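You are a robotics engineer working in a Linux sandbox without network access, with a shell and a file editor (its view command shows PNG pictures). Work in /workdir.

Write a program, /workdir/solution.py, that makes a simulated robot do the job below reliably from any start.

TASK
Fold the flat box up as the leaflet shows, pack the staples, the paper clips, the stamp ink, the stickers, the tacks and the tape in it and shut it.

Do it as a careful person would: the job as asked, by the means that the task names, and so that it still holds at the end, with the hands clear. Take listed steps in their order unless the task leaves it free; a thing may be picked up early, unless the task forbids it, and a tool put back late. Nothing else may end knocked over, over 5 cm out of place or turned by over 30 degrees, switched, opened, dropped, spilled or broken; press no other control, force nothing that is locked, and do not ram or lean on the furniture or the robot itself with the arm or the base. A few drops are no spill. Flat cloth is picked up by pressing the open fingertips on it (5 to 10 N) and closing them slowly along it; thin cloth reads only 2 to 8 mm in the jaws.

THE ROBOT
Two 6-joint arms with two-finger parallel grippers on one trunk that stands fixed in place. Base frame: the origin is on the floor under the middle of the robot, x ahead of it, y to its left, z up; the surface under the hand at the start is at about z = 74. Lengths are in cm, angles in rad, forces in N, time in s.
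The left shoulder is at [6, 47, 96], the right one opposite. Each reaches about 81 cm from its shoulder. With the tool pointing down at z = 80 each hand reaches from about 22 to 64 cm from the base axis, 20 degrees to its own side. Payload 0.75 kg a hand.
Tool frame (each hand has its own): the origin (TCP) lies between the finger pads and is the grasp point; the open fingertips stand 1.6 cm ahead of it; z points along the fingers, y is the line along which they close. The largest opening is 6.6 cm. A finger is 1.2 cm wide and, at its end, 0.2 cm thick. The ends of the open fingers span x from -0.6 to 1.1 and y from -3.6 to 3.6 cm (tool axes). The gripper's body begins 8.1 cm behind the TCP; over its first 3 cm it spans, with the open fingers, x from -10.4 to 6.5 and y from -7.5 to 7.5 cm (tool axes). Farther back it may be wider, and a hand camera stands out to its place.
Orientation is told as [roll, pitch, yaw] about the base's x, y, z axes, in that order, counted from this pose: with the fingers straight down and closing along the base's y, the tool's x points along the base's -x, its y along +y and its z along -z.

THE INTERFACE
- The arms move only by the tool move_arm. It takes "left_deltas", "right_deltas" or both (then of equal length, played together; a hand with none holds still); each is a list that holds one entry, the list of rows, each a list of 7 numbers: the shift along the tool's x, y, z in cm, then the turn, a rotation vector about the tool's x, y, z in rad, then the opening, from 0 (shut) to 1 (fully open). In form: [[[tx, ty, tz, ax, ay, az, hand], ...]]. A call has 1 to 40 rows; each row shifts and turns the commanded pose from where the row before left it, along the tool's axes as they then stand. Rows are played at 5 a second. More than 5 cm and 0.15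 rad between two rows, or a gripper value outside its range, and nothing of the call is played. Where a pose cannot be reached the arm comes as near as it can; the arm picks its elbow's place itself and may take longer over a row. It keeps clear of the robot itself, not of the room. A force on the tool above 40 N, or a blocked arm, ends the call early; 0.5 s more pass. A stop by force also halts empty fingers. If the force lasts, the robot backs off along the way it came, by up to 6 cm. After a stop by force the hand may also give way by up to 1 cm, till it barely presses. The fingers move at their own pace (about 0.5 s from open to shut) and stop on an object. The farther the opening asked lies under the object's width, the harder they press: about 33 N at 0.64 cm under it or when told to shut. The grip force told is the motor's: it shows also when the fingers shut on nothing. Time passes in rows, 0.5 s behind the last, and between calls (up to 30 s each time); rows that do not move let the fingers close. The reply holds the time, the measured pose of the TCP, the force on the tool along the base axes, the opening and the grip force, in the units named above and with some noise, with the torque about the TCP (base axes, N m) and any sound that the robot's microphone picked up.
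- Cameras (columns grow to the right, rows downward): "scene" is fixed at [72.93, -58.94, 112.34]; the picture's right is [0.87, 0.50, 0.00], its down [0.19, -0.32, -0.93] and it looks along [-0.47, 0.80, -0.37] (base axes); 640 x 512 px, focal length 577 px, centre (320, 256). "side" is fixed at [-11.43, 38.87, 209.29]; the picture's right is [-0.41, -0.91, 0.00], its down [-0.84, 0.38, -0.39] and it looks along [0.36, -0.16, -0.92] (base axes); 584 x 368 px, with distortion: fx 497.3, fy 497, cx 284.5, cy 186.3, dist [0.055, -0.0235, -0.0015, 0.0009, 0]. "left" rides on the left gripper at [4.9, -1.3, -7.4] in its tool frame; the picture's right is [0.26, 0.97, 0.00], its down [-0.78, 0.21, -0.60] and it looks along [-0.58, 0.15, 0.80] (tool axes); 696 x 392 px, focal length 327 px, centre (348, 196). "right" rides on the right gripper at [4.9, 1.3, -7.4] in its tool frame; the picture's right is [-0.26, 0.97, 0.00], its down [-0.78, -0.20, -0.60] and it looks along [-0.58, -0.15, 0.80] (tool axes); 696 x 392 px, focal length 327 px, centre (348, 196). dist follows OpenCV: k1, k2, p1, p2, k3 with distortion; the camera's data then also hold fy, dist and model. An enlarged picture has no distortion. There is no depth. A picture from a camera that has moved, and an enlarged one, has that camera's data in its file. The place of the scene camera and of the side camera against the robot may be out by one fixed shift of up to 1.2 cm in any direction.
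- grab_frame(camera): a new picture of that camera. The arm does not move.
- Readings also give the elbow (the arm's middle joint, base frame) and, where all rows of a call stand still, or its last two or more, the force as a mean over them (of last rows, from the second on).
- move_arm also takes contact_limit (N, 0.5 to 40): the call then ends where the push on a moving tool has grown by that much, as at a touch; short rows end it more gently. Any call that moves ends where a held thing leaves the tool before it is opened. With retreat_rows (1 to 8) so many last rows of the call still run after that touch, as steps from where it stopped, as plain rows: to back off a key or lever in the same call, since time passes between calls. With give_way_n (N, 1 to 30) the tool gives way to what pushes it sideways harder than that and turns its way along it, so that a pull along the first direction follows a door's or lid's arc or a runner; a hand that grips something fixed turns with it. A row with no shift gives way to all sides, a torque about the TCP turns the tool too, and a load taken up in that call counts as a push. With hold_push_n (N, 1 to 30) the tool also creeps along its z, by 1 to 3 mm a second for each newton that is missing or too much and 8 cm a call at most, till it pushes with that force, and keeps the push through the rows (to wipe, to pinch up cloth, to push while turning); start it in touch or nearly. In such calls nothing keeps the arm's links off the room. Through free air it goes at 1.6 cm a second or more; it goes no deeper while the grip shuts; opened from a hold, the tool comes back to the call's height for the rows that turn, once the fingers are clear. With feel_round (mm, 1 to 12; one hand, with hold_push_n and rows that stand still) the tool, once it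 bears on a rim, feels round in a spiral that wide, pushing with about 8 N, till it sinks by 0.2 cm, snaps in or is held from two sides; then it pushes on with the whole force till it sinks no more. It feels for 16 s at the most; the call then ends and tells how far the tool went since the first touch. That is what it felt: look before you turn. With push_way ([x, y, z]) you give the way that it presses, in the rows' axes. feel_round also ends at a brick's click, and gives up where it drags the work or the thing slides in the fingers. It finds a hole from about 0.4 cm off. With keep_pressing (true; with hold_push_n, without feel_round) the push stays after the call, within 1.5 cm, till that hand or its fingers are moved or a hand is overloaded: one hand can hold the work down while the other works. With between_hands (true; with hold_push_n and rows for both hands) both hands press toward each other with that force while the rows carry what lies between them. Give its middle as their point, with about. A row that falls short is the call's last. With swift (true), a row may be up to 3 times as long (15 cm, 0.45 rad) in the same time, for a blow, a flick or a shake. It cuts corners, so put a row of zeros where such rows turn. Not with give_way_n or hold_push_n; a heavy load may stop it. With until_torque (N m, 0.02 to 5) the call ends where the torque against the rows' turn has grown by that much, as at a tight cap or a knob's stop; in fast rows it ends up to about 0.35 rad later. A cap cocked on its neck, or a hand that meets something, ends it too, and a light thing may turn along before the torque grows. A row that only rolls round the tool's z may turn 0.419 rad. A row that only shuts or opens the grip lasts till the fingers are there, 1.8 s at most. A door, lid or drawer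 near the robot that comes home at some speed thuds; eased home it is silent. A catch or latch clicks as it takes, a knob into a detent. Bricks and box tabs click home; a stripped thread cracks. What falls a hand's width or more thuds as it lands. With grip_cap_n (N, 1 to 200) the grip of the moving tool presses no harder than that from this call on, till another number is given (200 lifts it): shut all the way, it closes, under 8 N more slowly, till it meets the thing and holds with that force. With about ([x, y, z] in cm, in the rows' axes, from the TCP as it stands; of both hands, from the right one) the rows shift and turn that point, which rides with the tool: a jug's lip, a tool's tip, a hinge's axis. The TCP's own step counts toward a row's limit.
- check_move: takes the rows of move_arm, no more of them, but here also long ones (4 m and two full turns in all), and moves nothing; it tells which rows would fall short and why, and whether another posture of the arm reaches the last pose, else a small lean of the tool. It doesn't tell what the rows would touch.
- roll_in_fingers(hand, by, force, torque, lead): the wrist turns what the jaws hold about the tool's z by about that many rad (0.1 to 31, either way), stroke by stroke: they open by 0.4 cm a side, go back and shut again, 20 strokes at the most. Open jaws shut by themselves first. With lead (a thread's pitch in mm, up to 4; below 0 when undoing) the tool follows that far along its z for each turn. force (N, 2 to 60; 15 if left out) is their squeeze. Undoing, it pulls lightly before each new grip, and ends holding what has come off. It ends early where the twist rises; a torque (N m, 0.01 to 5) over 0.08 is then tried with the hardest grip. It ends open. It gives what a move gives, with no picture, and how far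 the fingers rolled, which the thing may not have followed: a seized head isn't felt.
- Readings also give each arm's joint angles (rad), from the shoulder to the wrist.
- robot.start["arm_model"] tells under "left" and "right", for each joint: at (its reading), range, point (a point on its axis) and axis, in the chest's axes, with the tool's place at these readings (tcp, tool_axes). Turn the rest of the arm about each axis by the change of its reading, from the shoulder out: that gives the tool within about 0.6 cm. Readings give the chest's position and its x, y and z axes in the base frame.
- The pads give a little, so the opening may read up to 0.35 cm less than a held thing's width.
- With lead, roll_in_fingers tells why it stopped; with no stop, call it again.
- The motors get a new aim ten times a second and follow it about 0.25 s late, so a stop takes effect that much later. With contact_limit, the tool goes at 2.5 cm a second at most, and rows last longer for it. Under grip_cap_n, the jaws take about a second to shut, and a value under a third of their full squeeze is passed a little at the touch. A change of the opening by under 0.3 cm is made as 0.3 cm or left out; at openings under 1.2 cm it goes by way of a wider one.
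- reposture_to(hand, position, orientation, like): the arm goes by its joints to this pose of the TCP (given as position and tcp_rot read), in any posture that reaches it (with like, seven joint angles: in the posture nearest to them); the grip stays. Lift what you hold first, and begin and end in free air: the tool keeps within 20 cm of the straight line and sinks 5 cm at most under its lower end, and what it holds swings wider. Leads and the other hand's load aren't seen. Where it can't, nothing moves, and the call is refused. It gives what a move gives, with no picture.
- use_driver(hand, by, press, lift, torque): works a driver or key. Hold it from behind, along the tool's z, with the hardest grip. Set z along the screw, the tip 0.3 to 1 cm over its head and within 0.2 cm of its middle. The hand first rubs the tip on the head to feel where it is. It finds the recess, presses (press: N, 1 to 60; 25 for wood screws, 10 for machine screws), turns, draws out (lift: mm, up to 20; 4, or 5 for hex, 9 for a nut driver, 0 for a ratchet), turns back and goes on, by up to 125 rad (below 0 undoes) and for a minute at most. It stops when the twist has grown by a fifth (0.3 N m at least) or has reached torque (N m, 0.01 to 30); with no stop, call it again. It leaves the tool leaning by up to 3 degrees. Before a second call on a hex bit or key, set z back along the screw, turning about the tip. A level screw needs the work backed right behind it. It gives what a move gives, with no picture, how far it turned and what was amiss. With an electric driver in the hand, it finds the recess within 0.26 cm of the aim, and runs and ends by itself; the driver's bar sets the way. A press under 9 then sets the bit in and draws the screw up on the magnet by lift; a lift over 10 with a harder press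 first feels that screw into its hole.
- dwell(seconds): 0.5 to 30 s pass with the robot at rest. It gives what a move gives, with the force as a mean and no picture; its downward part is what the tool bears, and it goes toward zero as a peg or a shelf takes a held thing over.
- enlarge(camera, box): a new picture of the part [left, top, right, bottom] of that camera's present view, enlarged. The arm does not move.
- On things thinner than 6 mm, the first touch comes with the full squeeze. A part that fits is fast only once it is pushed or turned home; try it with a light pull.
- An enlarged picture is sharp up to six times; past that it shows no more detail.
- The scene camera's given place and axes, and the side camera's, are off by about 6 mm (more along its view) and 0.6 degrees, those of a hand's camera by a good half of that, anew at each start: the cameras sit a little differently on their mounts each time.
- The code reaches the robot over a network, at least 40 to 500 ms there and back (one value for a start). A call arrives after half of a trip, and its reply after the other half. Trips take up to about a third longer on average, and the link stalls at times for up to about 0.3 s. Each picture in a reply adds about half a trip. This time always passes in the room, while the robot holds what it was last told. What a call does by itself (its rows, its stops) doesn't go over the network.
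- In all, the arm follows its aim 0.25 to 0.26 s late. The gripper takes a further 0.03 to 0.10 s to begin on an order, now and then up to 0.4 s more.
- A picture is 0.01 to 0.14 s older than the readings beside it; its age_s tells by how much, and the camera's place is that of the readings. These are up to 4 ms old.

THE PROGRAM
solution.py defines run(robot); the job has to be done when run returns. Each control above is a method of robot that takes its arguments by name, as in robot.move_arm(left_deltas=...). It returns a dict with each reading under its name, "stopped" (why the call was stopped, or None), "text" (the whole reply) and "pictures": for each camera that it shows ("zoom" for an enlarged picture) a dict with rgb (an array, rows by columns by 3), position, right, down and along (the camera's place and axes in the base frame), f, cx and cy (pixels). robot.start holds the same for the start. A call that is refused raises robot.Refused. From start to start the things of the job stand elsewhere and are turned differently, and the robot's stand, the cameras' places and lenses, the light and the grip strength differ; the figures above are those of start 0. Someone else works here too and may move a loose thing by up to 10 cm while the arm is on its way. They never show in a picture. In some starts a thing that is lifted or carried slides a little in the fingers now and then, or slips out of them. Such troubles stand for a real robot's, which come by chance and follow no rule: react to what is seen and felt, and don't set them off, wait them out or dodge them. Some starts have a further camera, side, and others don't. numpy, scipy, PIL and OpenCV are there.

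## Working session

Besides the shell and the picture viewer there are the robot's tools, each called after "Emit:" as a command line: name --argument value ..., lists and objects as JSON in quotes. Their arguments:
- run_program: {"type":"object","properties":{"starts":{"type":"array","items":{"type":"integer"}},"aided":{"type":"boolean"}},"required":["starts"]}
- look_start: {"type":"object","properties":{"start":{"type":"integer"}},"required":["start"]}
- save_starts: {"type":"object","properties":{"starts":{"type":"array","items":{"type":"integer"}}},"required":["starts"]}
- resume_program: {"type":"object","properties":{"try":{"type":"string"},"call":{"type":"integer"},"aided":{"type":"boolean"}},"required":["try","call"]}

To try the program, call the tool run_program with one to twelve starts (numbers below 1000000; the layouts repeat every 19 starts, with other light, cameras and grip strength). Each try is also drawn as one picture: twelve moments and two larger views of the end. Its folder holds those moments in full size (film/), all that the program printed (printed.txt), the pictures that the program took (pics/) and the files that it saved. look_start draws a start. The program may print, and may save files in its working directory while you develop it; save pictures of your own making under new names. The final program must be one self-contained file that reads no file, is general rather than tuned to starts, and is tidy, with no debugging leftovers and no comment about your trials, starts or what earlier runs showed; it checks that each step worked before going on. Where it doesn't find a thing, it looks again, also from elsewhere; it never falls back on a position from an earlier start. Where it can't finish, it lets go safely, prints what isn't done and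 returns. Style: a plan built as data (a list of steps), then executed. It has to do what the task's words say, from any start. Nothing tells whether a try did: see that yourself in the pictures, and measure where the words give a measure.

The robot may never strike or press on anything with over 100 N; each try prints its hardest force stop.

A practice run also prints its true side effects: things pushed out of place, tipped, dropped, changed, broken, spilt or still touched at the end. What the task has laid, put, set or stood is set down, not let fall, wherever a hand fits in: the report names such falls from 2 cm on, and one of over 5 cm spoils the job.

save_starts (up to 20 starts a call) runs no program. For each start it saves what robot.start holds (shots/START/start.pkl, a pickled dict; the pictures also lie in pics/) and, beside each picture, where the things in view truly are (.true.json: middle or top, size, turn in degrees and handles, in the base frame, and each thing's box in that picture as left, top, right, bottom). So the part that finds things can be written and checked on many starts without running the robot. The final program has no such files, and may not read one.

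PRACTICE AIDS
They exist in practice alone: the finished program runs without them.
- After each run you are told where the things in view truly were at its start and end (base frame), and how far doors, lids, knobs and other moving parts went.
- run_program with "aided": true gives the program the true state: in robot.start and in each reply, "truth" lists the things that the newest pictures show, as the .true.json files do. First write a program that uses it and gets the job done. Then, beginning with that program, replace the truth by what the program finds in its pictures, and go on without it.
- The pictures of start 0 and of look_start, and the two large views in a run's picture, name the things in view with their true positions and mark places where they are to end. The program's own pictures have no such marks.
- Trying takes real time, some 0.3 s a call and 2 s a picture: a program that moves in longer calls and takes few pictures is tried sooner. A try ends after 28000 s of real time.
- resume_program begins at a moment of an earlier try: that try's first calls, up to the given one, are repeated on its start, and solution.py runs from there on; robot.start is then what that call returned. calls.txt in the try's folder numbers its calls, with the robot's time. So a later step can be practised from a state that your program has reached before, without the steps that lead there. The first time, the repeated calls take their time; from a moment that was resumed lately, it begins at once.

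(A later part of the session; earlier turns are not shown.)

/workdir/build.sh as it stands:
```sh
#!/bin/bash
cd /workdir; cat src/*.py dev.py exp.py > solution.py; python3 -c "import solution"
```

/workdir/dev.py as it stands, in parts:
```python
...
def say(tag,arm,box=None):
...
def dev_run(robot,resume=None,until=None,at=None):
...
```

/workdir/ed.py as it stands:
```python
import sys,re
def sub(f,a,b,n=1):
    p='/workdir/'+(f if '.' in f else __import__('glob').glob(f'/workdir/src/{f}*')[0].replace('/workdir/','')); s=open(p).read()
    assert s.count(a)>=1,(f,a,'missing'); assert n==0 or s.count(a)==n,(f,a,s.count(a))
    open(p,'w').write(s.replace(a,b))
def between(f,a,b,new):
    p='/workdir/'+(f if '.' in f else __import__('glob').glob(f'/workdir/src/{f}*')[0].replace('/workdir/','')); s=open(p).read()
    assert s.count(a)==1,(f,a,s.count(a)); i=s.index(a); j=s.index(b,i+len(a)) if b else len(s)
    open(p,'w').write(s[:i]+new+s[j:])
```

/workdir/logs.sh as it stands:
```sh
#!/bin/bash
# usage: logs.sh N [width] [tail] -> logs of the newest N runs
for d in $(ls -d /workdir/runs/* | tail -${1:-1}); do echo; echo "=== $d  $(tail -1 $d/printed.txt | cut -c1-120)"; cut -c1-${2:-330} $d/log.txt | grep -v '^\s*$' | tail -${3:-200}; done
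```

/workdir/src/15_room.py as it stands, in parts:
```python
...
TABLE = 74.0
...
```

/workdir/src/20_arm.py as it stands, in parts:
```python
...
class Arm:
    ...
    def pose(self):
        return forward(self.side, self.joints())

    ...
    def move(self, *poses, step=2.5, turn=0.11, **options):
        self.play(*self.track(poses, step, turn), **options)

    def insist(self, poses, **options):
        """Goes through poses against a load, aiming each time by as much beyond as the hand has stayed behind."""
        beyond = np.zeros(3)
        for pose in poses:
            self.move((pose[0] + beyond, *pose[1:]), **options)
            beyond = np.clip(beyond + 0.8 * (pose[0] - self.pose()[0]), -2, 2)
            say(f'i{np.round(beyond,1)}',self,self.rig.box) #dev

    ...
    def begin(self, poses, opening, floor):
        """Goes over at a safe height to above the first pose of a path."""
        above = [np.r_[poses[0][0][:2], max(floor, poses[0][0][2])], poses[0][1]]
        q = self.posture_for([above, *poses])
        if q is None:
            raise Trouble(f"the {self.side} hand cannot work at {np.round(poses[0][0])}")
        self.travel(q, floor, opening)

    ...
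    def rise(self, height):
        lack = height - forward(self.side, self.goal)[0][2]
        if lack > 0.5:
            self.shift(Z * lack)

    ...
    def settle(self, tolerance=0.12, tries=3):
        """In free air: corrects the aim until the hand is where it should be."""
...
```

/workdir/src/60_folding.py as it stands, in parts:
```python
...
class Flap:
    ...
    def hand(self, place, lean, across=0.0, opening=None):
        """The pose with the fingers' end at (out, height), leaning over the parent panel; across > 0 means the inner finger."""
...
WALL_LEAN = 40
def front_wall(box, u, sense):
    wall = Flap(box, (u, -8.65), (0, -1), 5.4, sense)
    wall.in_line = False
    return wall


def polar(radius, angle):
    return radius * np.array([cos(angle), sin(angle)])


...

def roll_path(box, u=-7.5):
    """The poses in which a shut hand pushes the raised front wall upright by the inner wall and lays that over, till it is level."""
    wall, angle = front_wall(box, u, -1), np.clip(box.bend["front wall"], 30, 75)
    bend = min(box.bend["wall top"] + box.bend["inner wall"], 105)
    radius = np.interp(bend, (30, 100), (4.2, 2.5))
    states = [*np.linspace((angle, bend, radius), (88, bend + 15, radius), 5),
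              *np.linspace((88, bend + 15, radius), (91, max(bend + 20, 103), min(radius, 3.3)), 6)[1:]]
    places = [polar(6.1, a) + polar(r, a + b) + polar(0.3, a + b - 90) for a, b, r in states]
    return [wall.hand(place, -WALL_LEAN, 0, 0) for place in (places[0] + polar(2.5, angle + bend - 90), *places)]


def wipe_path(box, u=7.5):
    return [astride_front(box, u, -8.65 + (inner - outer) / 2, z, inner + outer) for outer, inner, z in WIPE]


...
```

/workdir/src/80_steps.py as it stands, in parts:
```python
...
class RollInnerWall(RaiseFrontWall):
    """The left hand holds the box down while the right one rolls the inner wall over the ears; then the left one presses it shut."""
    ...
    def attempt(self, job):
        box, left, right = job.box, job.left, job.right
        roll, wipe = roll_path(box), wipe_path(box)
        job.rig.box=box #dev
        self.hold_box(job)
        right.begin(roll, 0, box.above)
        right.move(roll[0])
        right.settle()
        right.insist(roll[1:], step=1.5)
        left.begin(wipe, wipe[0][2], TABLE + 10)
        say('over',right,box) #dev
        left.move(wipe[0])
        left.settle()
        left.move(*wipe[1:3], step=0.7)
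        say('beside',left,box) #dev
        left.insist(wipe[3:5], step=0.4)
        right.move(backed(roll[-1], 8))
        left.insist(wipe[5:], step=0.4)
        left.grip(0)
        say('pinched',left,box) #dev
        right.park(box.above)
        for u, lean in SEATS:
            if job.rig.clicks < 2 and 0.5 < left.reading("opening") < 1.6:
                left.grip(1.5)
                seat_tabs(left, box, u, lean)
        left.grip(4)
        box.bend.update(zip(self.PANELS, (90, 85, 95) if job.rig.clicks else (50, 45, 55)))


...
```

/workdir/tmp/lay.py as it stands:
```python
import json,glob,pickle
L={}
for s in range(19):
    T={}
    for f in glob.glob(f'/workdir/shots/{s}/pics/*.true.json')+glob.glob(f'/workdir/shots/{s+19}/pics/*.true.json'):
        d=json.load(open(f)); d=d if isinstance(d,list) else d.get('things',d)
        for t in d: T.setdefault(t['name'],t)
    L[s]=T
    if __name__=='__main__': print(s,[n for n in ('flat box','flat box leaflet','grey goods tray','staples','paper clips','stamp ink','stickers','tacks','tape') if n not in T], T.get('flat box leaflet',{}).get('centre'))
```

```bash
cd /workdir && cat src/40_blank.py src/50_looking.py src/90_run.py dev.py
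```

```text
# ---------------------------------------------------------------- the box

# The box's own axes: x across it (to its right side), y from the front wall to the lid, z up,
# from the middle of its underside. Each panel: its parent, a point and the way of its crease, its outline.
CARD = 0.3


def mirrored(half):
    return half + [(-x, y) for x, y in half[::-1]]


PANELS = {
    "base": (None, None, None, mirrored([(10.15, -8.65), (10.15, 8.65)])),
    "front wall": ("base", (0, -8.65), (-1, 0), mirrored([(10.3, -14.05), (10.3, -8.65)])),
    "wall top": ("front wall", (0, -14.05), (-1, 0), mirrored([(9.9, -14.65), (9.9, -14.05)])),
    "inner wall": ("wall top", (0, -14.65), (-1, 0),
                   mirrored([(3.8, -19.8), (4.0, -20.1), (7.2, -20.1), (7.4, -19.8), (9.6, -19.8), (9.9, -14.65)])),
    "back wall": ("base", (0, 8.65), (1, 0), mirrored([(10.2, 8.65), (10.2, 14.05)])),
    "lid": ("back wall", (0, 14.05), (1, 0), mirrored([(9.8, 14.05), (9.8, 30.45)])),
    "lid flap": ("lid", (0, 30.45), (1, 0), mirrored([(9.25, 30.45), (8.1, 34.95)])),
}
SIDE = [(10.15, -8.4), (15.5, -8.4), (15.5, 8.4), (10.15, 8.4)]
EAR = [(10.45, 8.4), (15.3, 8.4), (15.3, 12.4), (14.35, 14.36), (10.45, 14.36)]
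WING = [(9.8, 14.7), (10.6, 14.9), (11.6, 15.5), (12.5, 16.5), (13.5, 18), (14.25, 19.65), (14.25, 28), (9.8, 29.75)]
for hand, s in HANDED.items():
    PANELS[f"{hand} side"] = ("base", (s * 10.15, 0), (0, -s), [(s * x, y) for x, y in SIDE][::s])
    PANELS[f"{hand} lid wing"] = ("lid", (s * 9.7, 0), (0, -s), [(s * x, y) for x, y in WING][::s])
    for end, t in (("front", -1), ("back", 1)):
        PANELS[f"{hand} {end} ear"] = (f"{hand} side", (0, t * 8.25), (t, 0), [(s * x, t * y) for x, y in EAR][::s * t])
CREASES = list(PANELS)[1:]


def trace(corners, step=0.7):
    """Points round a panel, corners included, and the way that its edge runs at each."""
    points, ways = [], []
    for a, b in zip(corners, np.roll(corners, -1, 0)):
        count = int(np.linalg.norm(b - a) / step) + 1
        points += [a + share * (b - a) for share in np.arange(count) / count]
        ways += [unit(b - a)] * count
    return np.array(points), np.array(ways)


TRACES = [trace(np.c_[panel[3], np.zeros(len(panel[3]))]) for panel in PANELS.values()]
EDGE, EDGE_WAY = (np.concatenate(part) for part in zip(*TRACES))
OWNER = np.concatenate([[index] * len(points) for index, (points, _) in enumerate(TRACES)])
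CUTS = np.flatnonzero(np.diff(OWNER)) + 1


class Box:
    """Where the box stands and how far each crease is bent."""

    views = ()  # The pictures that have shown it so, since it was last touched.
    creased = frozenset()  # The creases that have been worked on.

    def __init__(self, x, y, z, yaw, bends=(0.0,) * len(CREASES)):
        self.origin, self.yaw, self.bend = np.array([x, y, z], float), yaw, dict(zip(CREASES, bends))

    @property
    def axes(self):
        return rot(Z, self.yaw)

    @property
    def state(self):
        return np.array([*self.origin[:2], self.yaw, *self.bend.values()])

    def in_state(self, state):
        return Box(*state[:2], self.origin[2], state[2], state[3:])

    def take_state(self, state):
        self.origin[:2], self.yaw, self.bend = state[:2], state[2], dict(zip(CREASES, state[3:]))

    def bounds(self):
        """The least and the greatest state: an ear can be turned outwards by raising its side, other creases stay flat till worked."""
        ears = [name.endswith("ear") and PANELS[name][0] in self.creased for name in CREASES]
        most = [125 if name in self.creased else 8 * ear for name, ear in zip(CREASES, ears)]
        return np.r_[[-np.inf] * 3, -60 * np.array(ears)], np.r_[[np.inf] * 3, most]

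    def at(self, *point):
        return self.origin + np.squeeze(np.array(point, float)) @ self.axes.T

    def place(self, pose):
        """A pose in the box's axes, told in the robot's."""
        return (self.at(pose[0]), self.axes @ pose[1], *pose[2:])

    def edges(self):
        """The points round all panels as they now stand, the ways of their edges, and their panels' normals."""
        frames = {"base": (self.axes, self.origin + Z * CARD / 2)}
        for name, angle in self.bend.items():
            parent, point, way, _ = PANELS[name]
            (axes, origin), point, turn = frames[parent], np.array([*point, 0]), spin(np.radians(angle) * np.array([*way, 0]))
            frames[name] = axes @ turn, origin + axes @ (point - turn @ point)
        axes, origins = (np.array(part)[OWNER] for part in zip(*frames.values()))
        return np.einsum("nij,nj->ni", axes, EDGE) + origins, np.einsum("nij,nj->ni", axes, EDGE_WAY), axes[:, :, 2]

    def panels(self):
        return np.split(self.edges()[0], CUTS)

    def slopes(self):
        """How the points round the panels move with each number of the state."""
        points = self.edges()[0]
        return np.stack([self.in_state(self.state + step).edges()[0] - points for step in np.eye(len(self.state)) * 0.01], 1) * 100

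    @property
    def above(self):
        """A height at which the hand passes over the box."""
        return max(self.edges()[0][:, 2].max() + 4.5, self.origin[2] + 9)


# ---------------------------------------------------------------- looking round

SLANTS = list(product(range(-120, 121, 30), (-15, 5, 25), (-25, 0, 25)))
OVERLOOKS = {"left": [(27, 30, 109, 18), (34, 14, 106, 10), (34, 48, 108, 10)],
             "right": [(28, -14, 109, 18), (34, -20, 106, 0), (34, -36, 108, 10), (28, -2, 104, 10)]}


def stations(arm, targets, distances, floor, slants=SLANTS):
    """The postures above a height from which the hand's camera sees one of the targets over the fingers."""
    (place, turned), found = arm.bracket, []
    for target, far, (yaw, pitch, roll) in product(targets, distances, slants):
        axes = rot(Z, yaw) @ rot(Y, pitch) @ rot(X, roll) @ DOWN
        pose = target - far * axes @ turned @ unit([0, -0.25, 1]) - axes @ place, axes
        q = (postures(arm.side, *pose) or [None])[0]
        if within_limits(q, 0.15) and q[4] > 0.35 and hull(pose)[:, 2].min() > floor and arm.rig.room.clearance(hull(pose)).min() > 1.5:
            found.append(q)
    return found


def look_from(arm, q, floor):
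    """A picture from a posture, or from as near to it as the arm gets."""
    with suppress(Trouble):
        arm.travel(q, floor, SPAN)
    return arm.picture()


def overlook(arm, x, y, z, pitch):
    return look_from(arm, postures(arm.side, np.array([x, y, z], float), rot(Y, pitch) @ DOWN)[0], z - 12)


def lookouts(arm, box, count):
    """Postures, as unlike as can be, from which the hand's camera sees much of the flat blank's rim."""
    edges, found = box.edges(), []
    for q in stations(arm, [box.at(0, y, 0) for y in (-12, -3, 8, 20)], (24, 31, 38), box.above):
        camera = arm.camera(q - arm.offset)
        rim = skyline(arm.lens, edges, camera)[1]
        found.append((np.sum(np.linalg.norm(rim[arm.unhidden(q, rim)] - camera[0], axis=1) ** -0.5), q, camera[1]))
    found = sorted(found, key=lambda item: -item[0])[:max(len(found) // 2, count)]
    chosen = found[:1]
    while found and len(chosen) < count:
        chosen.append(max(found, key=lambda item: min(np.linalg.norm(item[2] - other[2]) + np.linalg.norm(item[1][:3] - other[1][:3])
                                                      for other in chosen)))
    tour, left = [arm.goal], [item[1] for item in chosen]
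    while left:
        tour.append(left.pop(int(np.argmin([np.abs(q - tour[-1]).max() for q in left]))))
    return tour[1:]


def leaning_board(x, y, yaw, lean):
    return np.array([x, y, TABLE]), rot(Z, yaw) @ rot(Y, lean)


def find_leaflet(box, views):
    """The leaning plane beyond the blank on which the views agree about the leaflet's brown drawings, or None."""
    brown = [view.card * (1 - cv2.dilate(view.cover(box.panels()), np.ones((11, 11), np.uint8))) for view in views]

    def votes(plane, step):
        foot, axes = leaning_board(plane[0], box.origin[1], *plane[1:])
        along, up = np.meshgrid(np.arange(-20, 35, step), np.arange(1, 28, step))
        points = foot + np.dstack([0 * up, along, up]) @ axes.T
        seen = np.array([view.read_at(image, points) for view, image in zip(views, brown)])
        return np.clip(np.clip(seen, 0, 1).sum(0) - 1 + 2 * np.clip(seen, -1, 0).sum(0), 0, None) * step ** 2, along

    def score(plane, step=0.5):
        return votes(plane, step)[0].sum() * (1 - ((plane[2] - 30) / 40) ** 2)

    planes = product(box.edges()[0][:, 0].max() + np.arange(-4, 25, 1.5), (-12, -6, 0, 6, 12), (20, 30, 40))
    start = np.array(max(planes, key=lambda plane: score(plane, 1.5)))
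    ways = np.array([[1, 0, 0], [0.4, 3, 0], [-1, 0, 4]])
    found, best = climb(lambda shares: score(start + shares @ ways), np.zeros(3), np.ones(3), 0.1)
    if best < 60:
        return None
    plane = start + found @ ways
    (weight, along), (foot, axes) = votes(plane, 0.5), leaning_board(plane[0], box.origin[1], *plane[1:])
    return foot + axes[:, 1] * np.percentile(along[weight > 0.1], [2, 98]).mean(), axes


def find_tray(views):
    """The middle and the axes of the dark tray under the coloured goods, or None."""
    dark, gaudy = [], []
    for view in views:
        hue, strength, value = cv2.split(cv2.cvtColor(view.colour, cv2.COLOR_RGB2HSV))
        free = view.arm.unhidden(view.joints + view.arm.offset, GRID.reshape(-1, 3)).reshape(GRID.shape[:2])
        bright = np.float32((strength > 0.35) & (value > 0.3) & ((hue > 100) | (hue < 12)))
        gaudy.append(view.read_at(bright, GRID + Z * 2) * free)
        dark.append(view.read_at(np.where(view.card > 0.5, -1, 1 - 2 * ramp(view.light, 0.5, 0.6)) * (view.light > 0.22), GRID + Z) * free)
    evidence = np.sum(dark, 0) / np.maximum(np.abs(dark).sum(0), 1)
    allowed = cv2.blur(np.max(gaudy, 0), (19, 19)) * 19 ** 2 > 12
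    fit, x, y, yaw = best_fit(evidence, [TRAY_HALF * [(1, 1), (-1, 1), (-1, -1), (1, -1)]], range(0, 180, 3), allowed)
    log('tray',round(fit,2),x,y,yaw)
    return (np.array([x, y, TABLE]), rot(Z, yaw)) if fit > 0.5 else None


def touch_pose(arm, box, far, lean):
    """A pose, about so far from the shoulder, in which the shut fingers rest on the flat blank or just before it; None if there is none."""
    room, found = arm.rig.room, []
    spots = [*product((-7, 0, 7), (-17.3, -11.3, -4, 4, 18, 26), [CARD]), *product((-21, -14, -7, 0, 7, 14), (-23, -27), [0])]
    for spot, turn in product(spots, (90, -90)):
        point = box.at(spot)
        out = point - SHOULDER[arm.side]
        pose = by_tip(point, rot(Z, np.degrees(np.arctan2(out[1], out[0]))) @ rot(Y, -lean) @ rot(Z, turn) @ DOWN)
        free = min(room.support(point), room.off_tray(point) - 1, room.clearance(hull((*pose, 0))).min(), leeway(arm.side, *pose))
        if free > 1.5 and arm.posture_for([backed(pose, 6), pose]) is not None:
            found.append((abs(np.hypot(*out[:2]) - far) + 2 * arm.effort([pose]) + 4 * (spot[2] == 0), pose))
    return min(found, key=lambda item: item[0])[1] if found else None


def touch(arm, box, pose):
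    """Lowers the shut fingers till they bear on what lies under a pose; tells the arm, its readings and the height that it touched."""
    arm.begin([pose], 0, box.above)
    arm.move((pose[0] + 1.6 * Z, pose[1]))
    for height in np.arange(0.8, -3, -0.4):
        arm.move((pose[0] + height * Z, pose[1]), step=0.3)
        if arm.reading("contact_force")[2] > 9:
            joints = arm.joints() - arm.offset
            arm.move(backed(pose, 4))
            return arm, joints, (pose[0] + pose[1] @ [TIP_X, 0, TIP_Z] - box.origin)[2]
    raise Trouble("nothing is felt where the table should be")


def inspect(arm, box, panels, worked=(), within=0.13):
    """Looks at the box until it is known to within so many cm where these panels are; the worked creases may have any angle."""
    loose = [name for name in CREASES if name.endswith("ear") and PANELS[name][0] in worked]
    spread = np.array([3, 3, 6] + [40 if name in worked else 12 if name in loose else 5 if abs(box.bend[name]) > 8 else 1 for name in CREASES], float)
    watched = np.isin(OWNER, [list(PANELS).index(name) for name in panels])
    views, state = list(box.views), box.state
    known = refine_state(box, views, state, spread)[1]
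    for turn in range(6):
        guess = box.in_state(state)
        edges, slopes = guess.edges(), guess.slopes()
        moment = np.einsum("nki,nli->kl", slopes[watched], slopes[watched]) / watched.sum()

        def doubt(known):
            return np.trace(np.linalg.solve(known, moment)) ** 0.5

        def cost(q):
            camera = arm.camera(q - arm.offset)
            kept, points, _, normals = skyline(arm.lens, edges, camera)
            slope = edge_slopes(arm.lens, points, normals, slopes[kept], camera)[arm.unhidden(q, points)]
            away = np.abs(q - arm.goal).max()
            return np.log(doubt(known + slope.T @ slope * EDGE_WEIGHT)) + 0.25 * away + 5 * (len(views) + turn > 0 and away < 0.3)

        if turn == 0 and not worked and doubt(known) < within + 0.05:
            return
        target, height = edges[0][watched].mean(0), max(guess.above, box.above)
        nearest = max(22 if turn < 2 else 31, height - target[2] + 10)
        places = stations(arm, [target, (target + guess.at(0, 6, 2)) / 2], nearest + np.array([0, 7, 14]), height)
        if not places:
            break
        views.append(look_from(arm, min(sorted(places, key=lambda q: np.abs(q - arm.goal).max())[:200], key=cost), height))
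        found, known, fit = refine_state(box, views, rough_state(box, views, spread, False), spread)
        wide=bool(fit<0.86) #dev
        if fit < 0.86:
            other = refine_state(box, views, rough_state(box, views, spread, True), spread)
            found, known, fit = other if other[2] > fit + 0.03 else (found, known, fit)
        surprise = np.max(np.abs(found - box.state) / np.r_[2.5, 2.5, 5, [15] * len(CREASES)])
        log(f'[{fit:.2f} {doubt(known):.2f}]' if fit<0.88 or turn>2 else '.',end='')
        if fit < 0.8:
            views, known = views[-1:] if len(views) > 1 else views, np.diag(spread ** -2)
        elif fit > 0.89 - 0.015 * turn and doubt(known) < within + 0.035 * turn and (len(views) > 1 or surprise < 1):
            box.take_state(found)
            box.views = views[-3:]
            return
        else:
            state = found
    box.views = ()
    raise Trouble("the box is not seen clearly")


# ---------------------------------------------------------------- the plan

def make_plan():
    left_side = Raise("left side")
    return [
        FindBlank(),
        FindSurroundings(),
        FeelHeight(),
        Raise("right side"),
        MakeWay("right lid wing", left_side),
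        left_side,
        TurnEar("left", "front"),
        TurnEar("left", "back"),
        TurnEar("right", "back"),
        TurnEar("right", "front"),
        Raise("inner wall"),
        RaiseFrontWall(),
        CreaseWallTop(),
        RollInnerWall(),
        ClickTabs(),
        Raise("left lid wing"),
        Raise("right lid wing"),
        Raise("lid flap"),
        *[Pack(good) for good in GOODS],
        Raise("left lid wing"),
        Raise("right lid wing"),
        StandLid(),
        ShutLid(),
    ]


def carry_out(job, steps):
    """Tries the first of the steps until it is seen to be done; tells what stands in its way, or None."""
    step, slides, margin, trouble = steps[0], 0, 0.8, "it did not come about"
    while True:
        try:
            step.look(job)
            report(job,step) #dev
            if step.done(job):
                return None
            if step.tried >= step.tries:
                return trouble
            move = slides < 3 and step.needs(job.box) and better_place(job.rig, job.box, steps, margin)
            if job.box:
                job.box.views = ()
            if move:
                slides += 1
                job.right.park(job.above)
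                slide(job.left, job.box, move)
                continue
            step.touched = True
            step.attempt(job)
        except (Trouble, job.rig.robot.Refused) as error:
            trouble, margin = str(error), margin + 1
            log('\n  !! TROUBLE',trouble) #dev
            job.let_go()
            if step.tried >= step.tries:
                return trouble
        step.tried, slides = step.tried + 1, 0


def run(robot):
    job, plan = Job(robot), make_plan()
    for index, step in enumerate(plan):
        trouble = carry_out(job, plan[index:])
        if trouble:
            print(f"Could not {step.name}: {trouble}. Not done: {'; '.join(later.name for later in plan[index:])}.")
            break
    else:
        print("The box is folded, packed and shut.")
    job.let_go()
# ---- dev helpers
import pickle, time, copy, glob as _glob, traceback
np.set_printoptions(precision=2,suppress=True,linewidth=220)
def log(*a,**k):
    with open('log.txt','a') as f: print(*a,file=f,**k)
TRUTH={}; LAST={}; KEEP={}
SHORT={'front wall':'FW','wall top':'WT','inner wall':'IW','back wall':'BW','lid':'LID','lid flap':'FLAP','left side':'LS','right side':'RS','left front ear':'LFE','right front ear':'RFE','left back ear':'LBE','right back ear':'RBE','left lid wing':'LW','right lid wing':'RW'}
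def truth(r):
    T={t['name']:t for t in r.get('truth') or []}; TRUTH.update(T); return T
def true_state(r):
    T=truth(r); t=TRUTH.get('flat box')
    if not t: return None
    yaw=t['yaw']; ps=[(t2['pivot'],PANELS[n[9:]][1]) for n,t2 in T.items() if n[9:] in ('front wall','back wall','left side','right side')]
    if ps and abs(t['tilt'])<2 and 'flat box' in T:
        yaw+=np.clip(np.mean([(np.degrees(np.arctan2(*(np.array(P[:2])-t['centre'][:2])[::-1])-np.arctan2(p[1],p[0]))-yaw+180)%360-180 for P,p in ps]),-0.5,0.5)
    return np.array([*t['centre'][:2],74.]),yaw
def to_mine(p):
    K=KEEP['T']; return K[0]+K[1]@(np.r_[p[:2],74]-K[2])
def say(tag,arm,box=None):
    r=arm.rig.last; T=truth(r); p,R=arm.pose(); tip=p+R@[TIP_X,0,TIP_Z]
    if box is not None: tip=box.axes.T@(tip-box.origin)
    b=T.get('flat box')
    db=b and box.axes.T@(to_mine(b['centre'])-box.origin)
    log(f"\n   {tag} {tip[1]:.1f},{tip[2]:.1f} F={arm.reading('contact_force')[1]:.0f},{arm.reading('contact_force')[2]:.0f} o={arm.reading('opening'):.1f}",
        f"db={db[0]:.1f},{db[1]:.1f},{b['tilt']:.0f}" if b and (np.abs(db[:2]).max()>0.35 or b['tilt']>2) else '',' '.join(f"{SHORT[n[9:]]}={t['now']:.0f}" for n,t in T.items() if 'now' in t and abs(t['now']-LAST.get(n,0))>2.9),end=' ')
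    for n,t in T.items():
        if 'now' in t and abs(t['now']-LAST.get(n,0))>2.9: LAST[n]=t['now']
def tell(tag,arm,flap):
    E=[flap.finger(arm,w) for w in (1,-1)]; T=truth(arm.rig.last); t=T.get('flat box '+flap.name); b=T.get('flat box'); h=''
    if b: h=f" h={(to_mine(b['centre'])+flap.box.axes@flap.hinge0-flap.box.at(flap.hinge))@flap.box.axes@flap.out:.1f}"
    return f"| {tag} o={arm.reading('opening'):.1f} F={arm.reading('contact_force')[2]:.0f} a={t and round(t['now'])}{h}"+(' STOP' if arm.adrift else '')
def report(job,step):
    D=job.rig.robot; box=job.box; s=f"\n#{D.n} {' '.join(step.name.replace('the ','').replace('turn in ','').replace('raise ','').split()[:3])}/{step.tried}"
    ts=true_state(job.rig.last)
    if box:
        s+=f" {box.origin[0]:.1f},{box.origin[1]:.1f},{box.yaw:.0f}"
        if ts:
            if 'T' not in KEEP or isinstance(step,FeelHeight) and step.tried: KEEP['T']=(box.origin.copy(),rot(Z,box.yaw-ts[1]),ts[0],box.yaw-ts[1]); s+=f' gauge {box.origin-ts[0]} {box.yaw-ts[1]:.1f}'
            e=box.origin-to_mine(ts[0]); s+=f" err={e[0]:.1f},{e[1]:.1f},{box.yaw-ts[1]-KEEP['T'][3]:.1f}" if np.abs(e[:2]).max()>0.25 or abs(box.yaw-ts[1]-KEEP['T'][3])>1.2 else ''
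        own=[getattr(step,k,None) for k in ('flap','ear')]+(['front wall','wall top','inner wall'] if isinstance(step,(RaiseFrontWall,CreaseWallTop)) else ['back wall','lid'] if isinstance(step,(StandLid,ShutLid)) else [])
        now=truth(job.rig.last)
        for n,a in box.bend.items():
            t=now.get('flat box '+n)
            if n in own or (t and abs(t['now']-a)>9 and n not in ('wall top','inner wall')): s+=f" {SHORT[n]}={a:.0f}"+(f"({t['now']:.0f})" if t else '')
        if isinstance(step,Pack) and step.good in job.goods:
            g=job.goods[step.good]; t=now.get(step.good); s+=f" good={np.round(g.place,1)} {g.yaw%180:.0f} {g.size if tuple(g.size)!=GOODS[g.name][0] else ''}"
            if t: s+=f" e={np.round(g.place-to_mine(t['centre']),1)[:2]} {(g.yaw-t['yaw']+90)%180-90:.0f}"
        if isinstance(step,FindSurroundings) and job.room.tray:
            f,A=job.room.leaflet; s+=f" leaflet {np.round(f[:2],1)} yaw {np.degrees(np.arctan2(-A[0,1],A[1,1])):.1f} lean {np.degrees(np.arcsin(-A[2,0])):.0f}"
            for n in ('flat box leaflet','grey goods tray'):
                if n in TRUTH: s+=f" true {np.round(to_mine(TRUTH[n]['centre'])[:2]-(9.65*rot(Z,TRUTH[n]['yaw']+90)[:2,0] if 'leaf' in n else 0),1)} {TRUTH[n]['yaw']}"
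    log(s,end=' ')
class Dev:
    """Counts calls."""
    def __init__(s,robot,n=0): s.__dict__.update(r=robot,n=n,states={})
    def __getattr__(s,k):
        f=getattr(s.r,k)
        if k in ('start','Refused'): return f
        def g(**a):
            s.n+=1
            r=f(**a); truth(r)
            for l in r.get('text','').split('\n'):
                if any(w in l.lower() for w in ('heard','out of reach','stopped')): log(f'<<#{s.n} {l.replace("approached as far as the arm can","").split("; the comm")[0].split("(the readings")[0][:130]}>>',end=' ')
            return r
        return g
def snapshot(job,plan,index):
    rig=job.rig; D,last,lens=rig.robot,rig.last,[a.lens for a in (job.left,job.right)]
    if job.views or job.matches: return
    rig.robot=rig.last=None
    for a in (job.left,job.right):
        for k in ('colour','light','warmth','card'): a.lens.__dict__.pop(k,None)
    views=job.box.views if job.box else ()
    if job.box: job.box.views=()
    D.states[D.n]=_dump((job,plan,index,KEEP,TRUTH)); rig.robot,rig.last=D,last
    if job.box: job.box.views=views
    pickle.dump(D.states,open('states.pkl','wb'))
import io
class _P(pickle.Pickler):
    def persistent_id(s,o): return o.__name__ if isinstance(o,type) and globals().get(o.__name__) is o and o.__module__==Job.__module__ else None
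class _U(pickle.Unpickler):
    def persistent_load(s,n): return globals().get(n,Step)
def _dump(o): f=io.BytesIO(); _P(f).dump(o); return f.getvalue()
def load_job(tr,n=None):
    S=pickle.load(open(_glob.glob(f'/workdir/runs/{tr}/states.pkl')[0],'rb')); n=min(S) if n is None else n
    return _U(io.BytesIO(S[n])).load()
def zoom(rig,P,half,cam='scene'):
    v=KEEP.get(cam) or View(rig.robot.grab_frame(camera=cam)['pictures'][cam]); u=v.project(np.array(P,float)); W,H=v.size
    w=half*v.focal/((np.array(P)-v.point)@v.axes[:,2]); h=w*H/W; u=np.clip(u,[w,h],[W-w,H-h])
    rig.robot.enlarge(camera=cam,box=[int(max(0,u[0]-w)),int(max(0,u[1]-h)),int(min(W,u[0]+w)),int(min(H,u[1]+h))])
def dev_run(robot,resume=None,until=None,at=None):
    if resume:
        job,old,first,K,T=load_job(*resume); KEEP.update(K); TRUTH.update(T); job.rig.robot,job.rig.last=Dev(robot,resume[1]),robot.start
        plan=make_plan(); job.__dict__.setdefault('matches',[])
        if not job.box.creased: job.box.creased=frozenset(n for n,a in job.box.bend.items() if a>12)
        for o in old:
            if type(o) is Step: o.name='raise the front wall'
        first=[i for i,p in enumerate(plan) if p.name==old[first].name][[i for i,p in enumerate(old) if p.name==old[first].name].index(first)]
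        if at: first=[p.name for p in plan].index(at)
    else: job,plan,first=Job(Dev(robot)),make_plan(),0; truth(robot.start)
    try:
        for index,step in list(enumerate(plan))[first:]:
            snapshot(job,plan,index); log(f' @{job.rig.robot.n}',end=' ')
            if until and until(step): return job
            trouble=carry_out(job,plan[index:])
            if trouble: log('\nFAILED',step.name,trouble); break
        else: log('\nALL DONE')
        job.let_go()
    except SystemExit: pass
    except Exception: log(traceback.format_exc())
    log('t',job.rig.last['t']); return job
```

```bash
cd /workdir && cat src/75_placing.py && ./logs.sh 1 220 60; ls runs | tail -5; ls runs/105_start11 runs/105_start11/film
```

```text
# ---------------------------------------------------------------- where the box has to stand

def carried(box, places, points):
    """Points that go with the box, for each of many places (x, y, yaw) of it; and the turns."""
    turns = Rotation.from_euler("z", places[:, 2:] - box.yaw, degrees=True).as_matrix()
    origins = np.c_[places[:, :2], np.full(len(places), box.origin[2])]
    return (np.asarray(points) - box.origin) @ turns.transpose(0, 2, 1) + origins[:, None], turns


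def footing(room, box, places):
    """By how much the box, standing at each place, stays clear of other things and on the table."""
    base = carried(box, places, box.at(np.c_[PANELS["base"][3], np.zeros(4)]))[0]
    return np.minimum(room.clearance(carried(box, places, box.edges()[0][::3])[0]).min(1), room.support(base).min(1) + 2)


def elbow_room(room, box, needs, places):
    """By how much the hands, with the box at each place, stay within reach and clear of other things on their best paths."""
    def margin(side, path):
        points, turns = carried(box, places, [pose[0] for pose in path])
        reach = leeway(side, points, turns[:, None] @ np.array([pose[1] for pose in path]))
        borne = np.where(points[..., 2] < TABLE + 2.5, room.support(points) + 3, np.inf)
        hands = carried(box, places, np.concatenate([hull(pose) for pose in path]))[0]
        return np.minimum(np.minimum(reach, borne).min(1), room.clearance(hands).min(1))

    return np.min([np.full(len(places), 9.0)] + [np.max([margin(side, path) for path in paths], 0) for side, paths in needs], 0)


def roomiest(arm, box, paths):
    """Of several paths that do the same, the one with the most room that the arm can follow."""
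    def worth(path):
        return min(elbow_room(arm.rig.room, box, [(arm.side, [path])], box.state[None, :3])[0], 2.5) - 0.3 * arm.effort(path)

    return max(paths, key=worth)


def workable(rig, needs):
    return all(any(rig.arms[side].posture_for(path) is not None for path in paths) for side, paths in needs)


def rate_places(room, box, steps, places):
    """The places that will do for the first step, and that step's margin at each; those that also suit the next steps come first."""
    room_left = elbow_room(room, box, steps[0].needs(box), places)
    places, room_left = places[room_left > -1], room_left[room_left > -1]
    if len(places):
        room_left = np.minimum(room_left, 1.5 * footing(room, box, places))
    worth = 4 * np.minimum(room_left, 1.5) + np.minimum(room_left, 4) - np.linalg.norm((places - box.state[:3]) * [0.1, 0.1, 0.05], axis=1)
    lasting = room_left.copy()
    for step in steps[1:]:
        still = lasting > 0
        if still.any():
            lasting[still] = np.minimum(lasting[still], elbow_room(room, box, step.needs(box), places[still]))
            worth += 0.4 * np.clip(lasting, 0, 2.5)
    order = np.argsort(-worth)
    order = order[room_left[order] > -1]
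    return places[order], room_left[order]


def best_places(room, box, steps):
    rough = np.array(list(product(np.arange(22, 60, 1.0), np.arange(0, 50, 2.0), np.arange(-28, 29, 4.0))))
    places = rate_places(room, box, steps, rough[np.abs(rough - box.state[:3]).max(1) < 32])[0]
    if not len(places):
        return places, np.zeros(0)
    fine = np.array(list(product(np.arange(-0.75, 1, 0.25), (-1, 0, 1), (-2, -1, 0, 1, 2))))
    return rate_places(room, box, steps, np.r_[np.concatenate([place + fine for place in places[:3]]), places[3:300:3]])


def slide_path(rig, box, place):
    """The poses in which the left hand slides the box to a place, by a raised side or by pressing on its floor; None if it cannot."""
    places = np.linspace(box.state[:3], place, 5)
    clear = footing(rig.room, box, places)
    if clear.min() < min(clear[0], clear[-1], 0.5) - 0.4:
        return None
    sides = [s for hand, s in HANDED.items() if box.bend[f"{hand} side"] > 70]
    pinches = [on_side(box, s, v, 0, sense) for s in sides for v in (3, -3) for sense in (1, -1)]
    presses = [on_floor(box, u, v, across) for u, v in ((0, 5), (5, 5), (-5, 5), (0, 14), (5, 0), (-5, 14)) for across in (X, -X, Y, -Y)
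               if len(sides) < 2 or v > 9]
    for holds in (pinches, presses):
        paths = [[Box(x, y, box.origin[2], yaw).place(((pose[0] - box.origin) @ box.axes, box.axes.T @ pose[1], pose[2])) for x, y, yaw in places]
                 for pose in holds if elbow_room(rig.room, box, [("left", [[pose]])], places).min() > 0.5]
        efforts = [rig.left.effort(path) + 0.15 * np.linalg.norm(path[0][0] - box.at(0, 6, 0)) for path in paths]
        if paths and min(efforts) < np.inf:
            return paths[int(np.argmin(efforts))]
    return None


def slide(arm, box, path):
    pressing = path[0][2] > 0
    arm.begin(path, SPAN if pressing else 4.5, box.above)
    if pressing:
        hold_down(arm, path[0], 12)
    else:
        pinch(arm, path[0], 4.5)
    start = arm.pose()
    with suppress(Trouble):
        arm.move(*path[1:], step=1.5, turn=0.05)
        for _ in range(2):
            (point, axes), (aim, aimed) = arm.pose(), forward(arm.side, arm.goal)
            arm.move((aim + (path[-1][0] - point) * [1, 1, 0], spin(Z * turn_of(path[-1][1] @ axes.T)) @ aimed))
    point, axes = arm.pose()
    turn = np.degrees(turn_of(axes @ start[1].T)[2])
    box.take_state(np.r_[(point + rot(Z, turn) @ (box.origin - start[0]))[:2], box.yaw + turn, box.state[3:]])
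    arm.push = Arm.push
    arm.move((point + Z * pressing, axes))
    if not pressing:
        arm.grip(3.0)
    arm.rise(box.above)


def better_place(rig, box, steps, enough):
    """The path that slides the box to where the first of some steps needs it; None if it may stay."""
    needs = steps[0].needs(box)
    here = elbow_room(rig.room, box, needs, box.state[None, :3])[0] if workable(rig, needs) else -np.inf
    if here > enough:
        return None
    for place, margin in list(zip(*best_places(rig.room, box, steps)))[:150]:
        if margin > max(here + 0.4, -0.6) and workable(rig, steps[0].needs(box.in_state(np.r_[place, box.state[3:]]))):
            path = slide_path(rig, box, place)
            if path:
                log(f'\n  slide {box.state[:3]} -> {place} margin {here:.1f} -> {margin:.1f}')
                return path
    if here < -0.6:
        raise Trouble("there is no room for the hands")
    return None



=== /workdir/runs/105_start11  
 @303 .
#305 front wall/0 42.8,37.3,-5 FW=0(-0) WT=0(4) IW=22(20) 
  slide [42.83 37.27 -4.82] -> [37.25 23.   -6.  ] margin -inf -> 2.5
.
#316 front wall/0 37.0,23.2,-6 FW=0(0) WT=0(4) IW=22(20) 
   under -19.1,0.4 F=-5,4 o=0.0  IW=20 LBE=84 RBE=85 WT=4 LS=90 RS=89 
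   half -16.2,6.4 F=-1,-3 o=0.0  IW=34 WT=12 LFE=86 FW=20 
   up -6.9,9.5 F=-6,2 o=0.0  FW=80 ..
#336 front wall/1 37.0,23.2,-6 FW=39(42) WT=18(6) IW=11(22)  @336 
#336 crease top of/0 37.0,23.2,-6 FW=39(42) WT=18(6) IW=11(22) 
   hold -12.7,3.3 F=0,6 o=0.4  WT=18 IW=19 FW=40 RFE=86 
   i[-0.2 -0.2 -0.7] -12.6,4.0 F=-0,6 o=0.4 db=0.2,-0.9,0 WT=22 IW=15 FW=52 
   i[-0.3  0.1 -1.1] -13.2,3.6 F=-1,6 o=0.5 db=0.2,-0.9,0 WT=44 FW=42 
   i[-0.4  0.4 -1.4] -13.4,3.4 F=-2,7 o=0.5 db=0.2,-0.9,0 WT=61 FW=39 
   i[-0.2  0.7 -1.3] -13.4,3.0 F=-3,4 o=0.2 db=0.1,-0.4,0 WT=77 FW=30 
   i[-0.1  0.9 -1. ] -13.5,2.7 F=-4,6 o=0.3  WT=88 IW=19 FW=27 
   i[-0.   0.8 -0.9] -13.2,2.9 F=-2,7 o=0.3  WT=93 
   held -13.2,3.0 F=-3,7 o=0.3  FW=30 
   off -11.0,10.2 F=-0,-1 o=3.0  IW=16 WT=53 FW=37 .
#354 crease top of/1 36.8,23.1,-7 FW=38(37) WT=42(53) IW=29(16)  @354 
#354 roll inner wall/0 36.8,23.1,-7 FW=38(37) WT=42(53) IW=29(16) 
  slide [36.83 23.07 -6.83] -> [40. 20. -2.] margin -1.6 -> 2.4
.
#365 roll inner wall/0 39.6,20.0,-2 FW=38(37) WT=42(53) IW=29(16) 
   i[-0.  -0.  -0.1] -12.7,7.0 F=-4,0 o=0.0   
   i[-0.3  0.1 -0.1] -11.1,7.5 F=-4,1 o=0.0  IW=20 FW=45 
   i[-0.4  0.3 -0.2] -9.4,7.8 F=-5,1 o=0.0  WT=56 FW=54 
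   i[-0.4  0.3 -0.2] -7.4,7.4 F=-4,1 o=0.0  IW=24 WT=64 FW=64 
   i[-0.5  0.3 -0.3] -5.7,6.8 F=-5,2 o=0.0  WT=72 FW=69 
   i[-0.5  0.2 -0.4] -5.4,6.7 F=-4,2 o=0.0  IW=27 
   i[-0.5  0.2 -0.5] -5.5,6.3 F=-0,2 o=0.0  WT=77 
   i[-0.6  0.1 -0.5] -5.3,6.2 F=-0,2 o=0.0   
   i[-0.6 -0.  -0.7] -5.3,6.1 F=2,5 o=0.0  IW=30 
   i[-0.6 -0.1 -1. ] -5.2,6.0 F=1,4 o=0.0   
   over -5.3,5.8 F=0,4 o=0.0  IW=33 
   beside -7.8,5.7 F=-4,2 o=3.1   
   i[-0.1  0.4 -1.5] -7.8,5.6 F=4,20 o=3.1  IW=38 <<#392 stopped in row 6 (left hand): the force on the tool passed its limit at 42 N >> 
  !! TROUBLE the left hand was stopped on its way
..
#406 roll inner wall/1 40.1,21.0,0 err=0.3,0.5,-0.4 FW=48(42) WT=0(53) IW=74(22) 
FAILED roll the inner wall over the ears the left hand was stopped on its way
t 787.5
101_start11
102_start11
103_start11
104_start11
105_start11
runs/105_start11:
calls.txt
film
film.png
log.txt
pics
printed.txt
solution.py
states.pkl

runs/105_start11/film:
00_608s.png
01_608s.png
02_641s.png
03_641s.png
04_676s.png
05_676s.png
06_714s.png
07_714s.png
08_752s.png
09_752s.png
10_788s.png
11_788s.png
```

```bash
cd /workdir && cat > e_.py <<'EOF'
from ed import *
between('60','def roll_path','def wipe_path','''def roll_path(box, u=-7.5, gap=3.5):
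    """The poses in which the upper finger lays the inner wall over while the lower one follows and pushes the front wall upright."""
    wall, angle = front_wall(box, u, -1), np.clip(box.bend["front wall"], 30, 75)
    bend = np.clip(box.bend["wall top"] + box.bend["inner wall"], 55, 110)
    upright = (89, max(bend + 3, 88), 2.1)
    states = [*np.linspace((angle, bend, 1.6), upright, 5), *np.linspace(upright, (93, 120, 2.1), 4)[1:]]
    places = [polar(5.5, a) + polar(0.6, a + 0.72 * b) + polar(r, a + b) + polar(0.3, a + b - 90) for a, b, r in states]
    return [wall.hand(place, -WALL_LEAN, gap / 2, gap) for place in (places[0] + polar(2.5, angle + bend - 90), *places)]


''')
sub('80','''        right.begin(roll, 0, box.above)
        right.move(roll[0])
        right.settle()
        right.insist(roll[1:], step=1.5)
        left.begin(wipe, wipe[0][2], TABLE + 10)
        say('over',right,box) #dev
''','''        right.begin(roll, roll[0][2], box.above)
        right.move(roll[0])
        right.settle()
        right.insist(roll[1:], step=1.5)
        before = right.pose()[0]
        left.rise(TABLE + 10)
        say('over',right,box) #dev
        box.origin += (right.pose()[0] - before) * [1, 1, 0]
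        wipe = wipe_path(box)
        left.begin(wipe, wipe[0][2], TABLE + 10)
''')
sub('80','''        roll, wipe = roll_path(box), wipe_path(box)
''','''        roll = roll_path(box)
''')
EOF
python3 e_.py && cat > exp.py <<'EOF'
def run(robot):
    RollInnerWall.tries=1
    dev_run(robot, resume=("105_start11",354), until=lambda step: step.name=="raise the left lid wing")
EOF
./build.sh; cat tmp/sim.py; time python3 tmp/sim.py 11 2>&1 | tail -30 | cut -c1-200
```

```text
"""Kinematic dry run: no physics, perception replaced by belief."""
import sys; sys.path[:0]=['/workdir','/workdir/tmp']
import solution as S, pickle, time, traceback
from solution import *
from lay import L
OUT=[]
def quiet(*a,**k):
    s=' '.join(map(str,a)).strip()
    if s.startswith(('slide','!!','FAIL')): OUT.append(s)
S.log=quiet; S.tell=lambda *a:''; S.say=lambda *a:None; S.report=lambda *a:None
class Fake:
    class Refused(Exception): pass
    def __init__(s):
        s.start=pickle.load(open('/workdir/shots/11/start.pkl','rb')); s.last=dict(s.start); s.t=0; s.n=0; s.worst={}; s.width=0.3
        s.q={k:np.delete(np.array(s.start[k+'_joint angles']),2) for k in HANDED}; s.o={k:6.6 for k in HANDED}; s.aim={}
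    def reply(s,dt):
        s.t+=dt+0.25; s.n+=1; r=dict(s.last,t=s.t,stopped=None,text='')
        for k,q in s.q.items():
            p,A=forward(k,q); r[k+'_position']=p; r[k+'_tcp_rot']=Rotation.from_matrix(A@DOWN).as_euler('xyz'); r[k+'_joint angles']=np.insert(q,2,0); r[k+'_opening']=s.o[k]; r[k+'_contact_force']=[0,0,16]
        s.last=r; return r
    def move_arm(s,grip_cap_n=200,**a):
        rows={k:a[k+'_deltas'][0] for k in HANDED if k+'_deltas' in a}; n=len(next(iter(rows.values()))); assert 0<n<=40
        for k,R in rows.items():
            arm=s.job.rig.arms[k]
            for r in R: assert np.linalg.norm(r[:3])<=5 and np.linalg.norm(r[3:6])<=0.15 and 0<=r[6]<=1
            s.q[k]=arm.goal; o=R[-1][6]*6.6
            s.o[k]=o+0.9 if grip_cap_n<=10 else s.width if (grip_cap_n==20 and o==0) else max(o,0.8)
        return s.reply(n*0.2+0.5)
    def dwell(s,seconds): return s.reply(seconds)
    def reposture_to(s,**a): return s.reply(0.7)
    def grab_frame(s,camera): return dict(s.reply(0.1),pictures=s.start['pictures'])
_rows=Arm.aims
def rows(arm,path,openings):
    F=arm.rig.robot; other=arm.rig.arms['left' if arm.side=='right' else 'right']
    def body(side,q,o):
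        p,A,e,w=links(side,q); return np.r_[hull((p,A,o)),[w,(w+p)/2]]
    ob=body(other.side,other.goal,other.opening)
    for q,o in zip(path,openings):
        b=body(arm.side,q,o); c=arm.rig.room.clearance(b,tray=not isinstance(F.step,Pack)).min(); h=np.linalg.norm(b[:,None]-ob,axis=2).min()-2.5
        for key,v in (('room',c),('hands',h)):
            if v<0: F.worst[F.step.name,key]=min(F.worst.get((F.step.name,key),0),round(float(v),1))
    return _rows(arm,path,openings)
Arm.aims=rows
def fake_inspect(arm,box,panels,worked=(),within=0,floor=0.0):
    height=max(box.above,floor); t=box.edges()[0][np.isin(OWNER,[list(PANELS).index(n) for n in panels])].mean(0)
    P=stations(arm,[t],(max(29,height-t[2]+14),),height,SLANTS); assert P,'no station'
    arm.travel(min(P,key=lambda q:np.abs(q-arm.goal).max()),height,SPAN)
S.inspect=fake_inspect
def fake_spot(self,job,view): job.rig.robot.width=job.goods[self.good].size[1]; return True
Pack.spot=fake_spot
_take=S.take
def take(arm,pose,width): arm.rig.robot.width=width; _take(arm,pose,width)
S.take=take
_put=S.put
def put(arm,pose,width,floor):
    _put(arm,pose,width,floor); job=arm.rig.robot.job; g=job.goods[arm.rig.robot.step.good]; OUT.append(f'{g.name[:5]}:{arm.side[0]}{np.round(g.place[:2]).astype(int)}')
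S.put=put
_st=S.seat_tabs
def st(arm,*a): _st(arm,*a); arm.rig.clicks=2
S.seat_tabs=st
LEAF={14:(49.1,34.9,-5),17:(49.85,31,-3),7:(48.55,15.8,-2),16:(55.65,31,0),11:(60.65,33.3,-3),9:(50.7,33,0),13:(71.5,32.6,1)}
def make(s):
    F=Fake(); job=Job(F); F.job=job; T=L[s]; b=T['flat box']; job.box=box=Box(*b['centre'][:2],74,b['yaw']); room=job.room
    e=box.edges()[0]; room.leaflet=leaning_board(*LEAF.get(s,(e[:,0].max()+1,box.origin[1]+5,0)),30)
    job.goods={n:Good(n,[*T[n]['centre'][:2],74.4],T[n]['yaw'],GOODS[n][0]) for n in GOODS}
    room.tray=(np.mean([g.place for g in job.goods.values()],0)-Z*0.4,rot(Z,np.median([g.yaw for g in job.goods.values()])))
    corners=[room.tray[0]+room.tray[1][:,:2]@(TRAY_HALF*k) for k in product((1,-1),repeat=2)]+[room.leaflet[0]+k*20*room.leaflet[1][:,1]+12*X for k in (1,-1)]
    room.table=ConvexHull(np.r_[corners,e][:,:2]).equations
    F.step=FindBlank(); job.left.park(); job.right.park()
    return F,job
def sim(s,drift=True):
    F,job=make(s); plan=make_plan()[2:]; job.matches=[1]; S.calibrate=lambda r,b,m,t:OUT.append(f"touches {len(t)}"); OUT.clear(); t0=time.process_time(); res='done'
    for i,step in enumerate(plan):
        F.step=step; n=len(OUT)
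        try: trouble=carry_out(job,plan[i:])
        except Exception: res=traceback.format_exc()[-700:]; break
        if len(OUT)>n and not isinstance(step,Pack): OUT.insert(n,'\n   '+step.name+':')
        if trouble: res=f'FAILED {step.name}: {trouble}'; break
    return f"{s}: {res} t={F.t:.0f} cpu={time.process_time()-t0:.0f} "+' '.join(OUT).replace('slide ','').replace('margin ','m')+f"\n   worst {F.worst}"
if __name__=='__main__':
    np.set_printoptions(precision=0)
    from multiprocessing import Pool
    with Pool(2) as p:
        for r in p.imap(sim,[int(a) for a in sys.argv[1:]]): print(r[:1800],flush=True)
11: done t=1092 cpu=13 
   feel how high the box lies: touches 6 
   turn in the right front ear: [43. 24. -3.] -> [38. 26. -4.] m0.3 -> 3.4 
   raise the front wall: [38. 26. -4.] -> [38. 22. -7.] m0.3 -> 2.7 
   roll the inner wall over the ears: [38. 22. -7.] -> [40. 21. -1.] m-1.5 -> 2.7 stapl:r[30  0] stapl:l[46 16] paper:r[30  0] paper:l[35 16] stamp:r[30  0] stamp:l[40 22] stick:r[30  0] stick:l[46 21
   worst {}
real	0m13.287s
user	0m12.980s
sys	0m0.458s
```

Emit:
resume_program --try "105_start11" --call 354 --aided true

```text
start 11: the program ran to its end; ended at 791 s after 55 calls; force stops 0; side effects: none; picture: runs/106_start11/film.png
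truly, at the start (base frame, cm): flat box middle [42.7, 23.6, 74.1], turned -3.0 degrees; staples middle [33.3, -20.1, 75.3], turned -22.0 degrees; flat box inside top [42.7, 23.8, 74.3], turned -3.0 degrees; paper clips middle [41.3, -23.9, 75.4], turned -29.0 degrees; stamp ink middle [36.6, -13.1, 75.7], turned -23.0 degrees; stickers middle [44.6, -16.8, 75.3], turned -27.0 degrees; tacks middle [39.9, -6.0, 75.4], turned -20.0 degrees; tape middle [47.9, -9.7, 75.3], turned -28.0 degrees; grey goods tray middle [40.6, -14.9, 74.6], turned -25.0 degrees; flat box left front ear middle [29.3, 13.0, 74.1], turned to -0.0 degrees (shut 90.0, open 0.0); flat box inner wall middle [41.8, 6.4, 74.1], turned to -0.0 degrees (shut 90.0, open 0.0); flat box wall top middle [41.9, 9.3, 74.1], turned to -0.0 degrees (shut 90.0, open 0.0); flat box front wall middle [42.1, 12.3, 74.1], turned to -0.0 degrees (shut 90.0, open 0.0); flat box left side middle [29.9, 24.3, 74.1], turned to 0.0 degrees (shut 90.0, open 0.0); flat box right front ear middle [54.9, 11.7, 74.1], turned to -0.0 degrees (shut 90.0, open 0.0); flat box left back ear middle [30.5, 35.5, 74.1], turned to 0.0 degrees (shut 90.0, open 0.0)
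truly, at the end (base frame, cm): flat box middle [40.8, 19.5, 74.1], turned -2.0 degrees; staples middle [33.3, -20.1, 75.3], turned -22.0 degrees; flat box inside top [40.8, 19.7, 74.3], turned -2.0 degrees; paper clips middle [41.3, -23.9, 75.4], turned -29.0 degrees; stamp ink middle [36.6, -13.1, 75.7], turned -23.0 degrees; stickers middle [44.6, -16.8, 75.3], turned -27.0 degrees; tacks middle [39.9, -6.0, 75.4], turned -20.0 degrees; tape middle [47.9, -9.7, 75.3], turned -28.0 degrees; flat box left back ear middle [33.9, 28.4, 76.8], turned to 84.2 degrees (shut 90.0, open 0.0); flat box left lid wing middle [29.9, 42.4, 74.2], turned to 0.5 degrees (shut 90.0, open 0.0); flat box lid middle [41.6, 41.6, 74.1], turned to -0.0 degrees (shut 90.0, open 0.0); flat box back wall middle [41.2, 30.8, 74.1], turned to -0.0 degrees (shut 90.0, open 0.0); flat box lid flap middle [42.0, 51.9, 74.2], turned to 0.4 degrees (shut 90.0, open 0.0); flat box left side middle [30.6, 19.9, 76.8], turned to 90.0 degrees (shut 90.0, open 0.0); flat box right back ear middle [48.3, 27.8, 76.8], turned to 84.7 degrees (shut 90.0, open 0.0); grey goods tray middle [40.6, -14.9, 74.6], turned -25.0 degrees
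truly, parts that move: flat box left front ear turns from 90 (shut) to 0 (open) degrees: -0 at the start, -0 to 90.8 on the way, 87.3 at the end; flat box inner wall turns from 90 (shut) to 0 (open) degrees: -0 at the start, -0 to 62.2 on the way, 34.6 at the end; flat box wall top turns from 90 (shut) to 0 (open) degrees: -0 at the start, -0 to 97.7 on the way, 57.4 at the end; flat box front wall turns from 90 (shut) to 0 (open) degrees: -0 at the start, -0.1 to 90.5 on the way, 51.7 at the end; flat box left side turns from 90 (shut) to 0 (open) degrees: 0 at the start, 0 to 90.4 on the way, 90 at the end; flat box right front ear turns from 90 (shut) to 0 (open) degrees: -0 at the start, -0 to 90.4 on the way, 87.3 at the end; flat box left back ear turns from 90 (shut) to 0 (open) degrees: 0 at the start, 0 to 84.5 on the way, 84.2 at the end; flat box right side turns from 90 (shut) to 0 (open) degrees: 90.8 at the start, 88.2 to 90.8 on the way, 90 at the end
```

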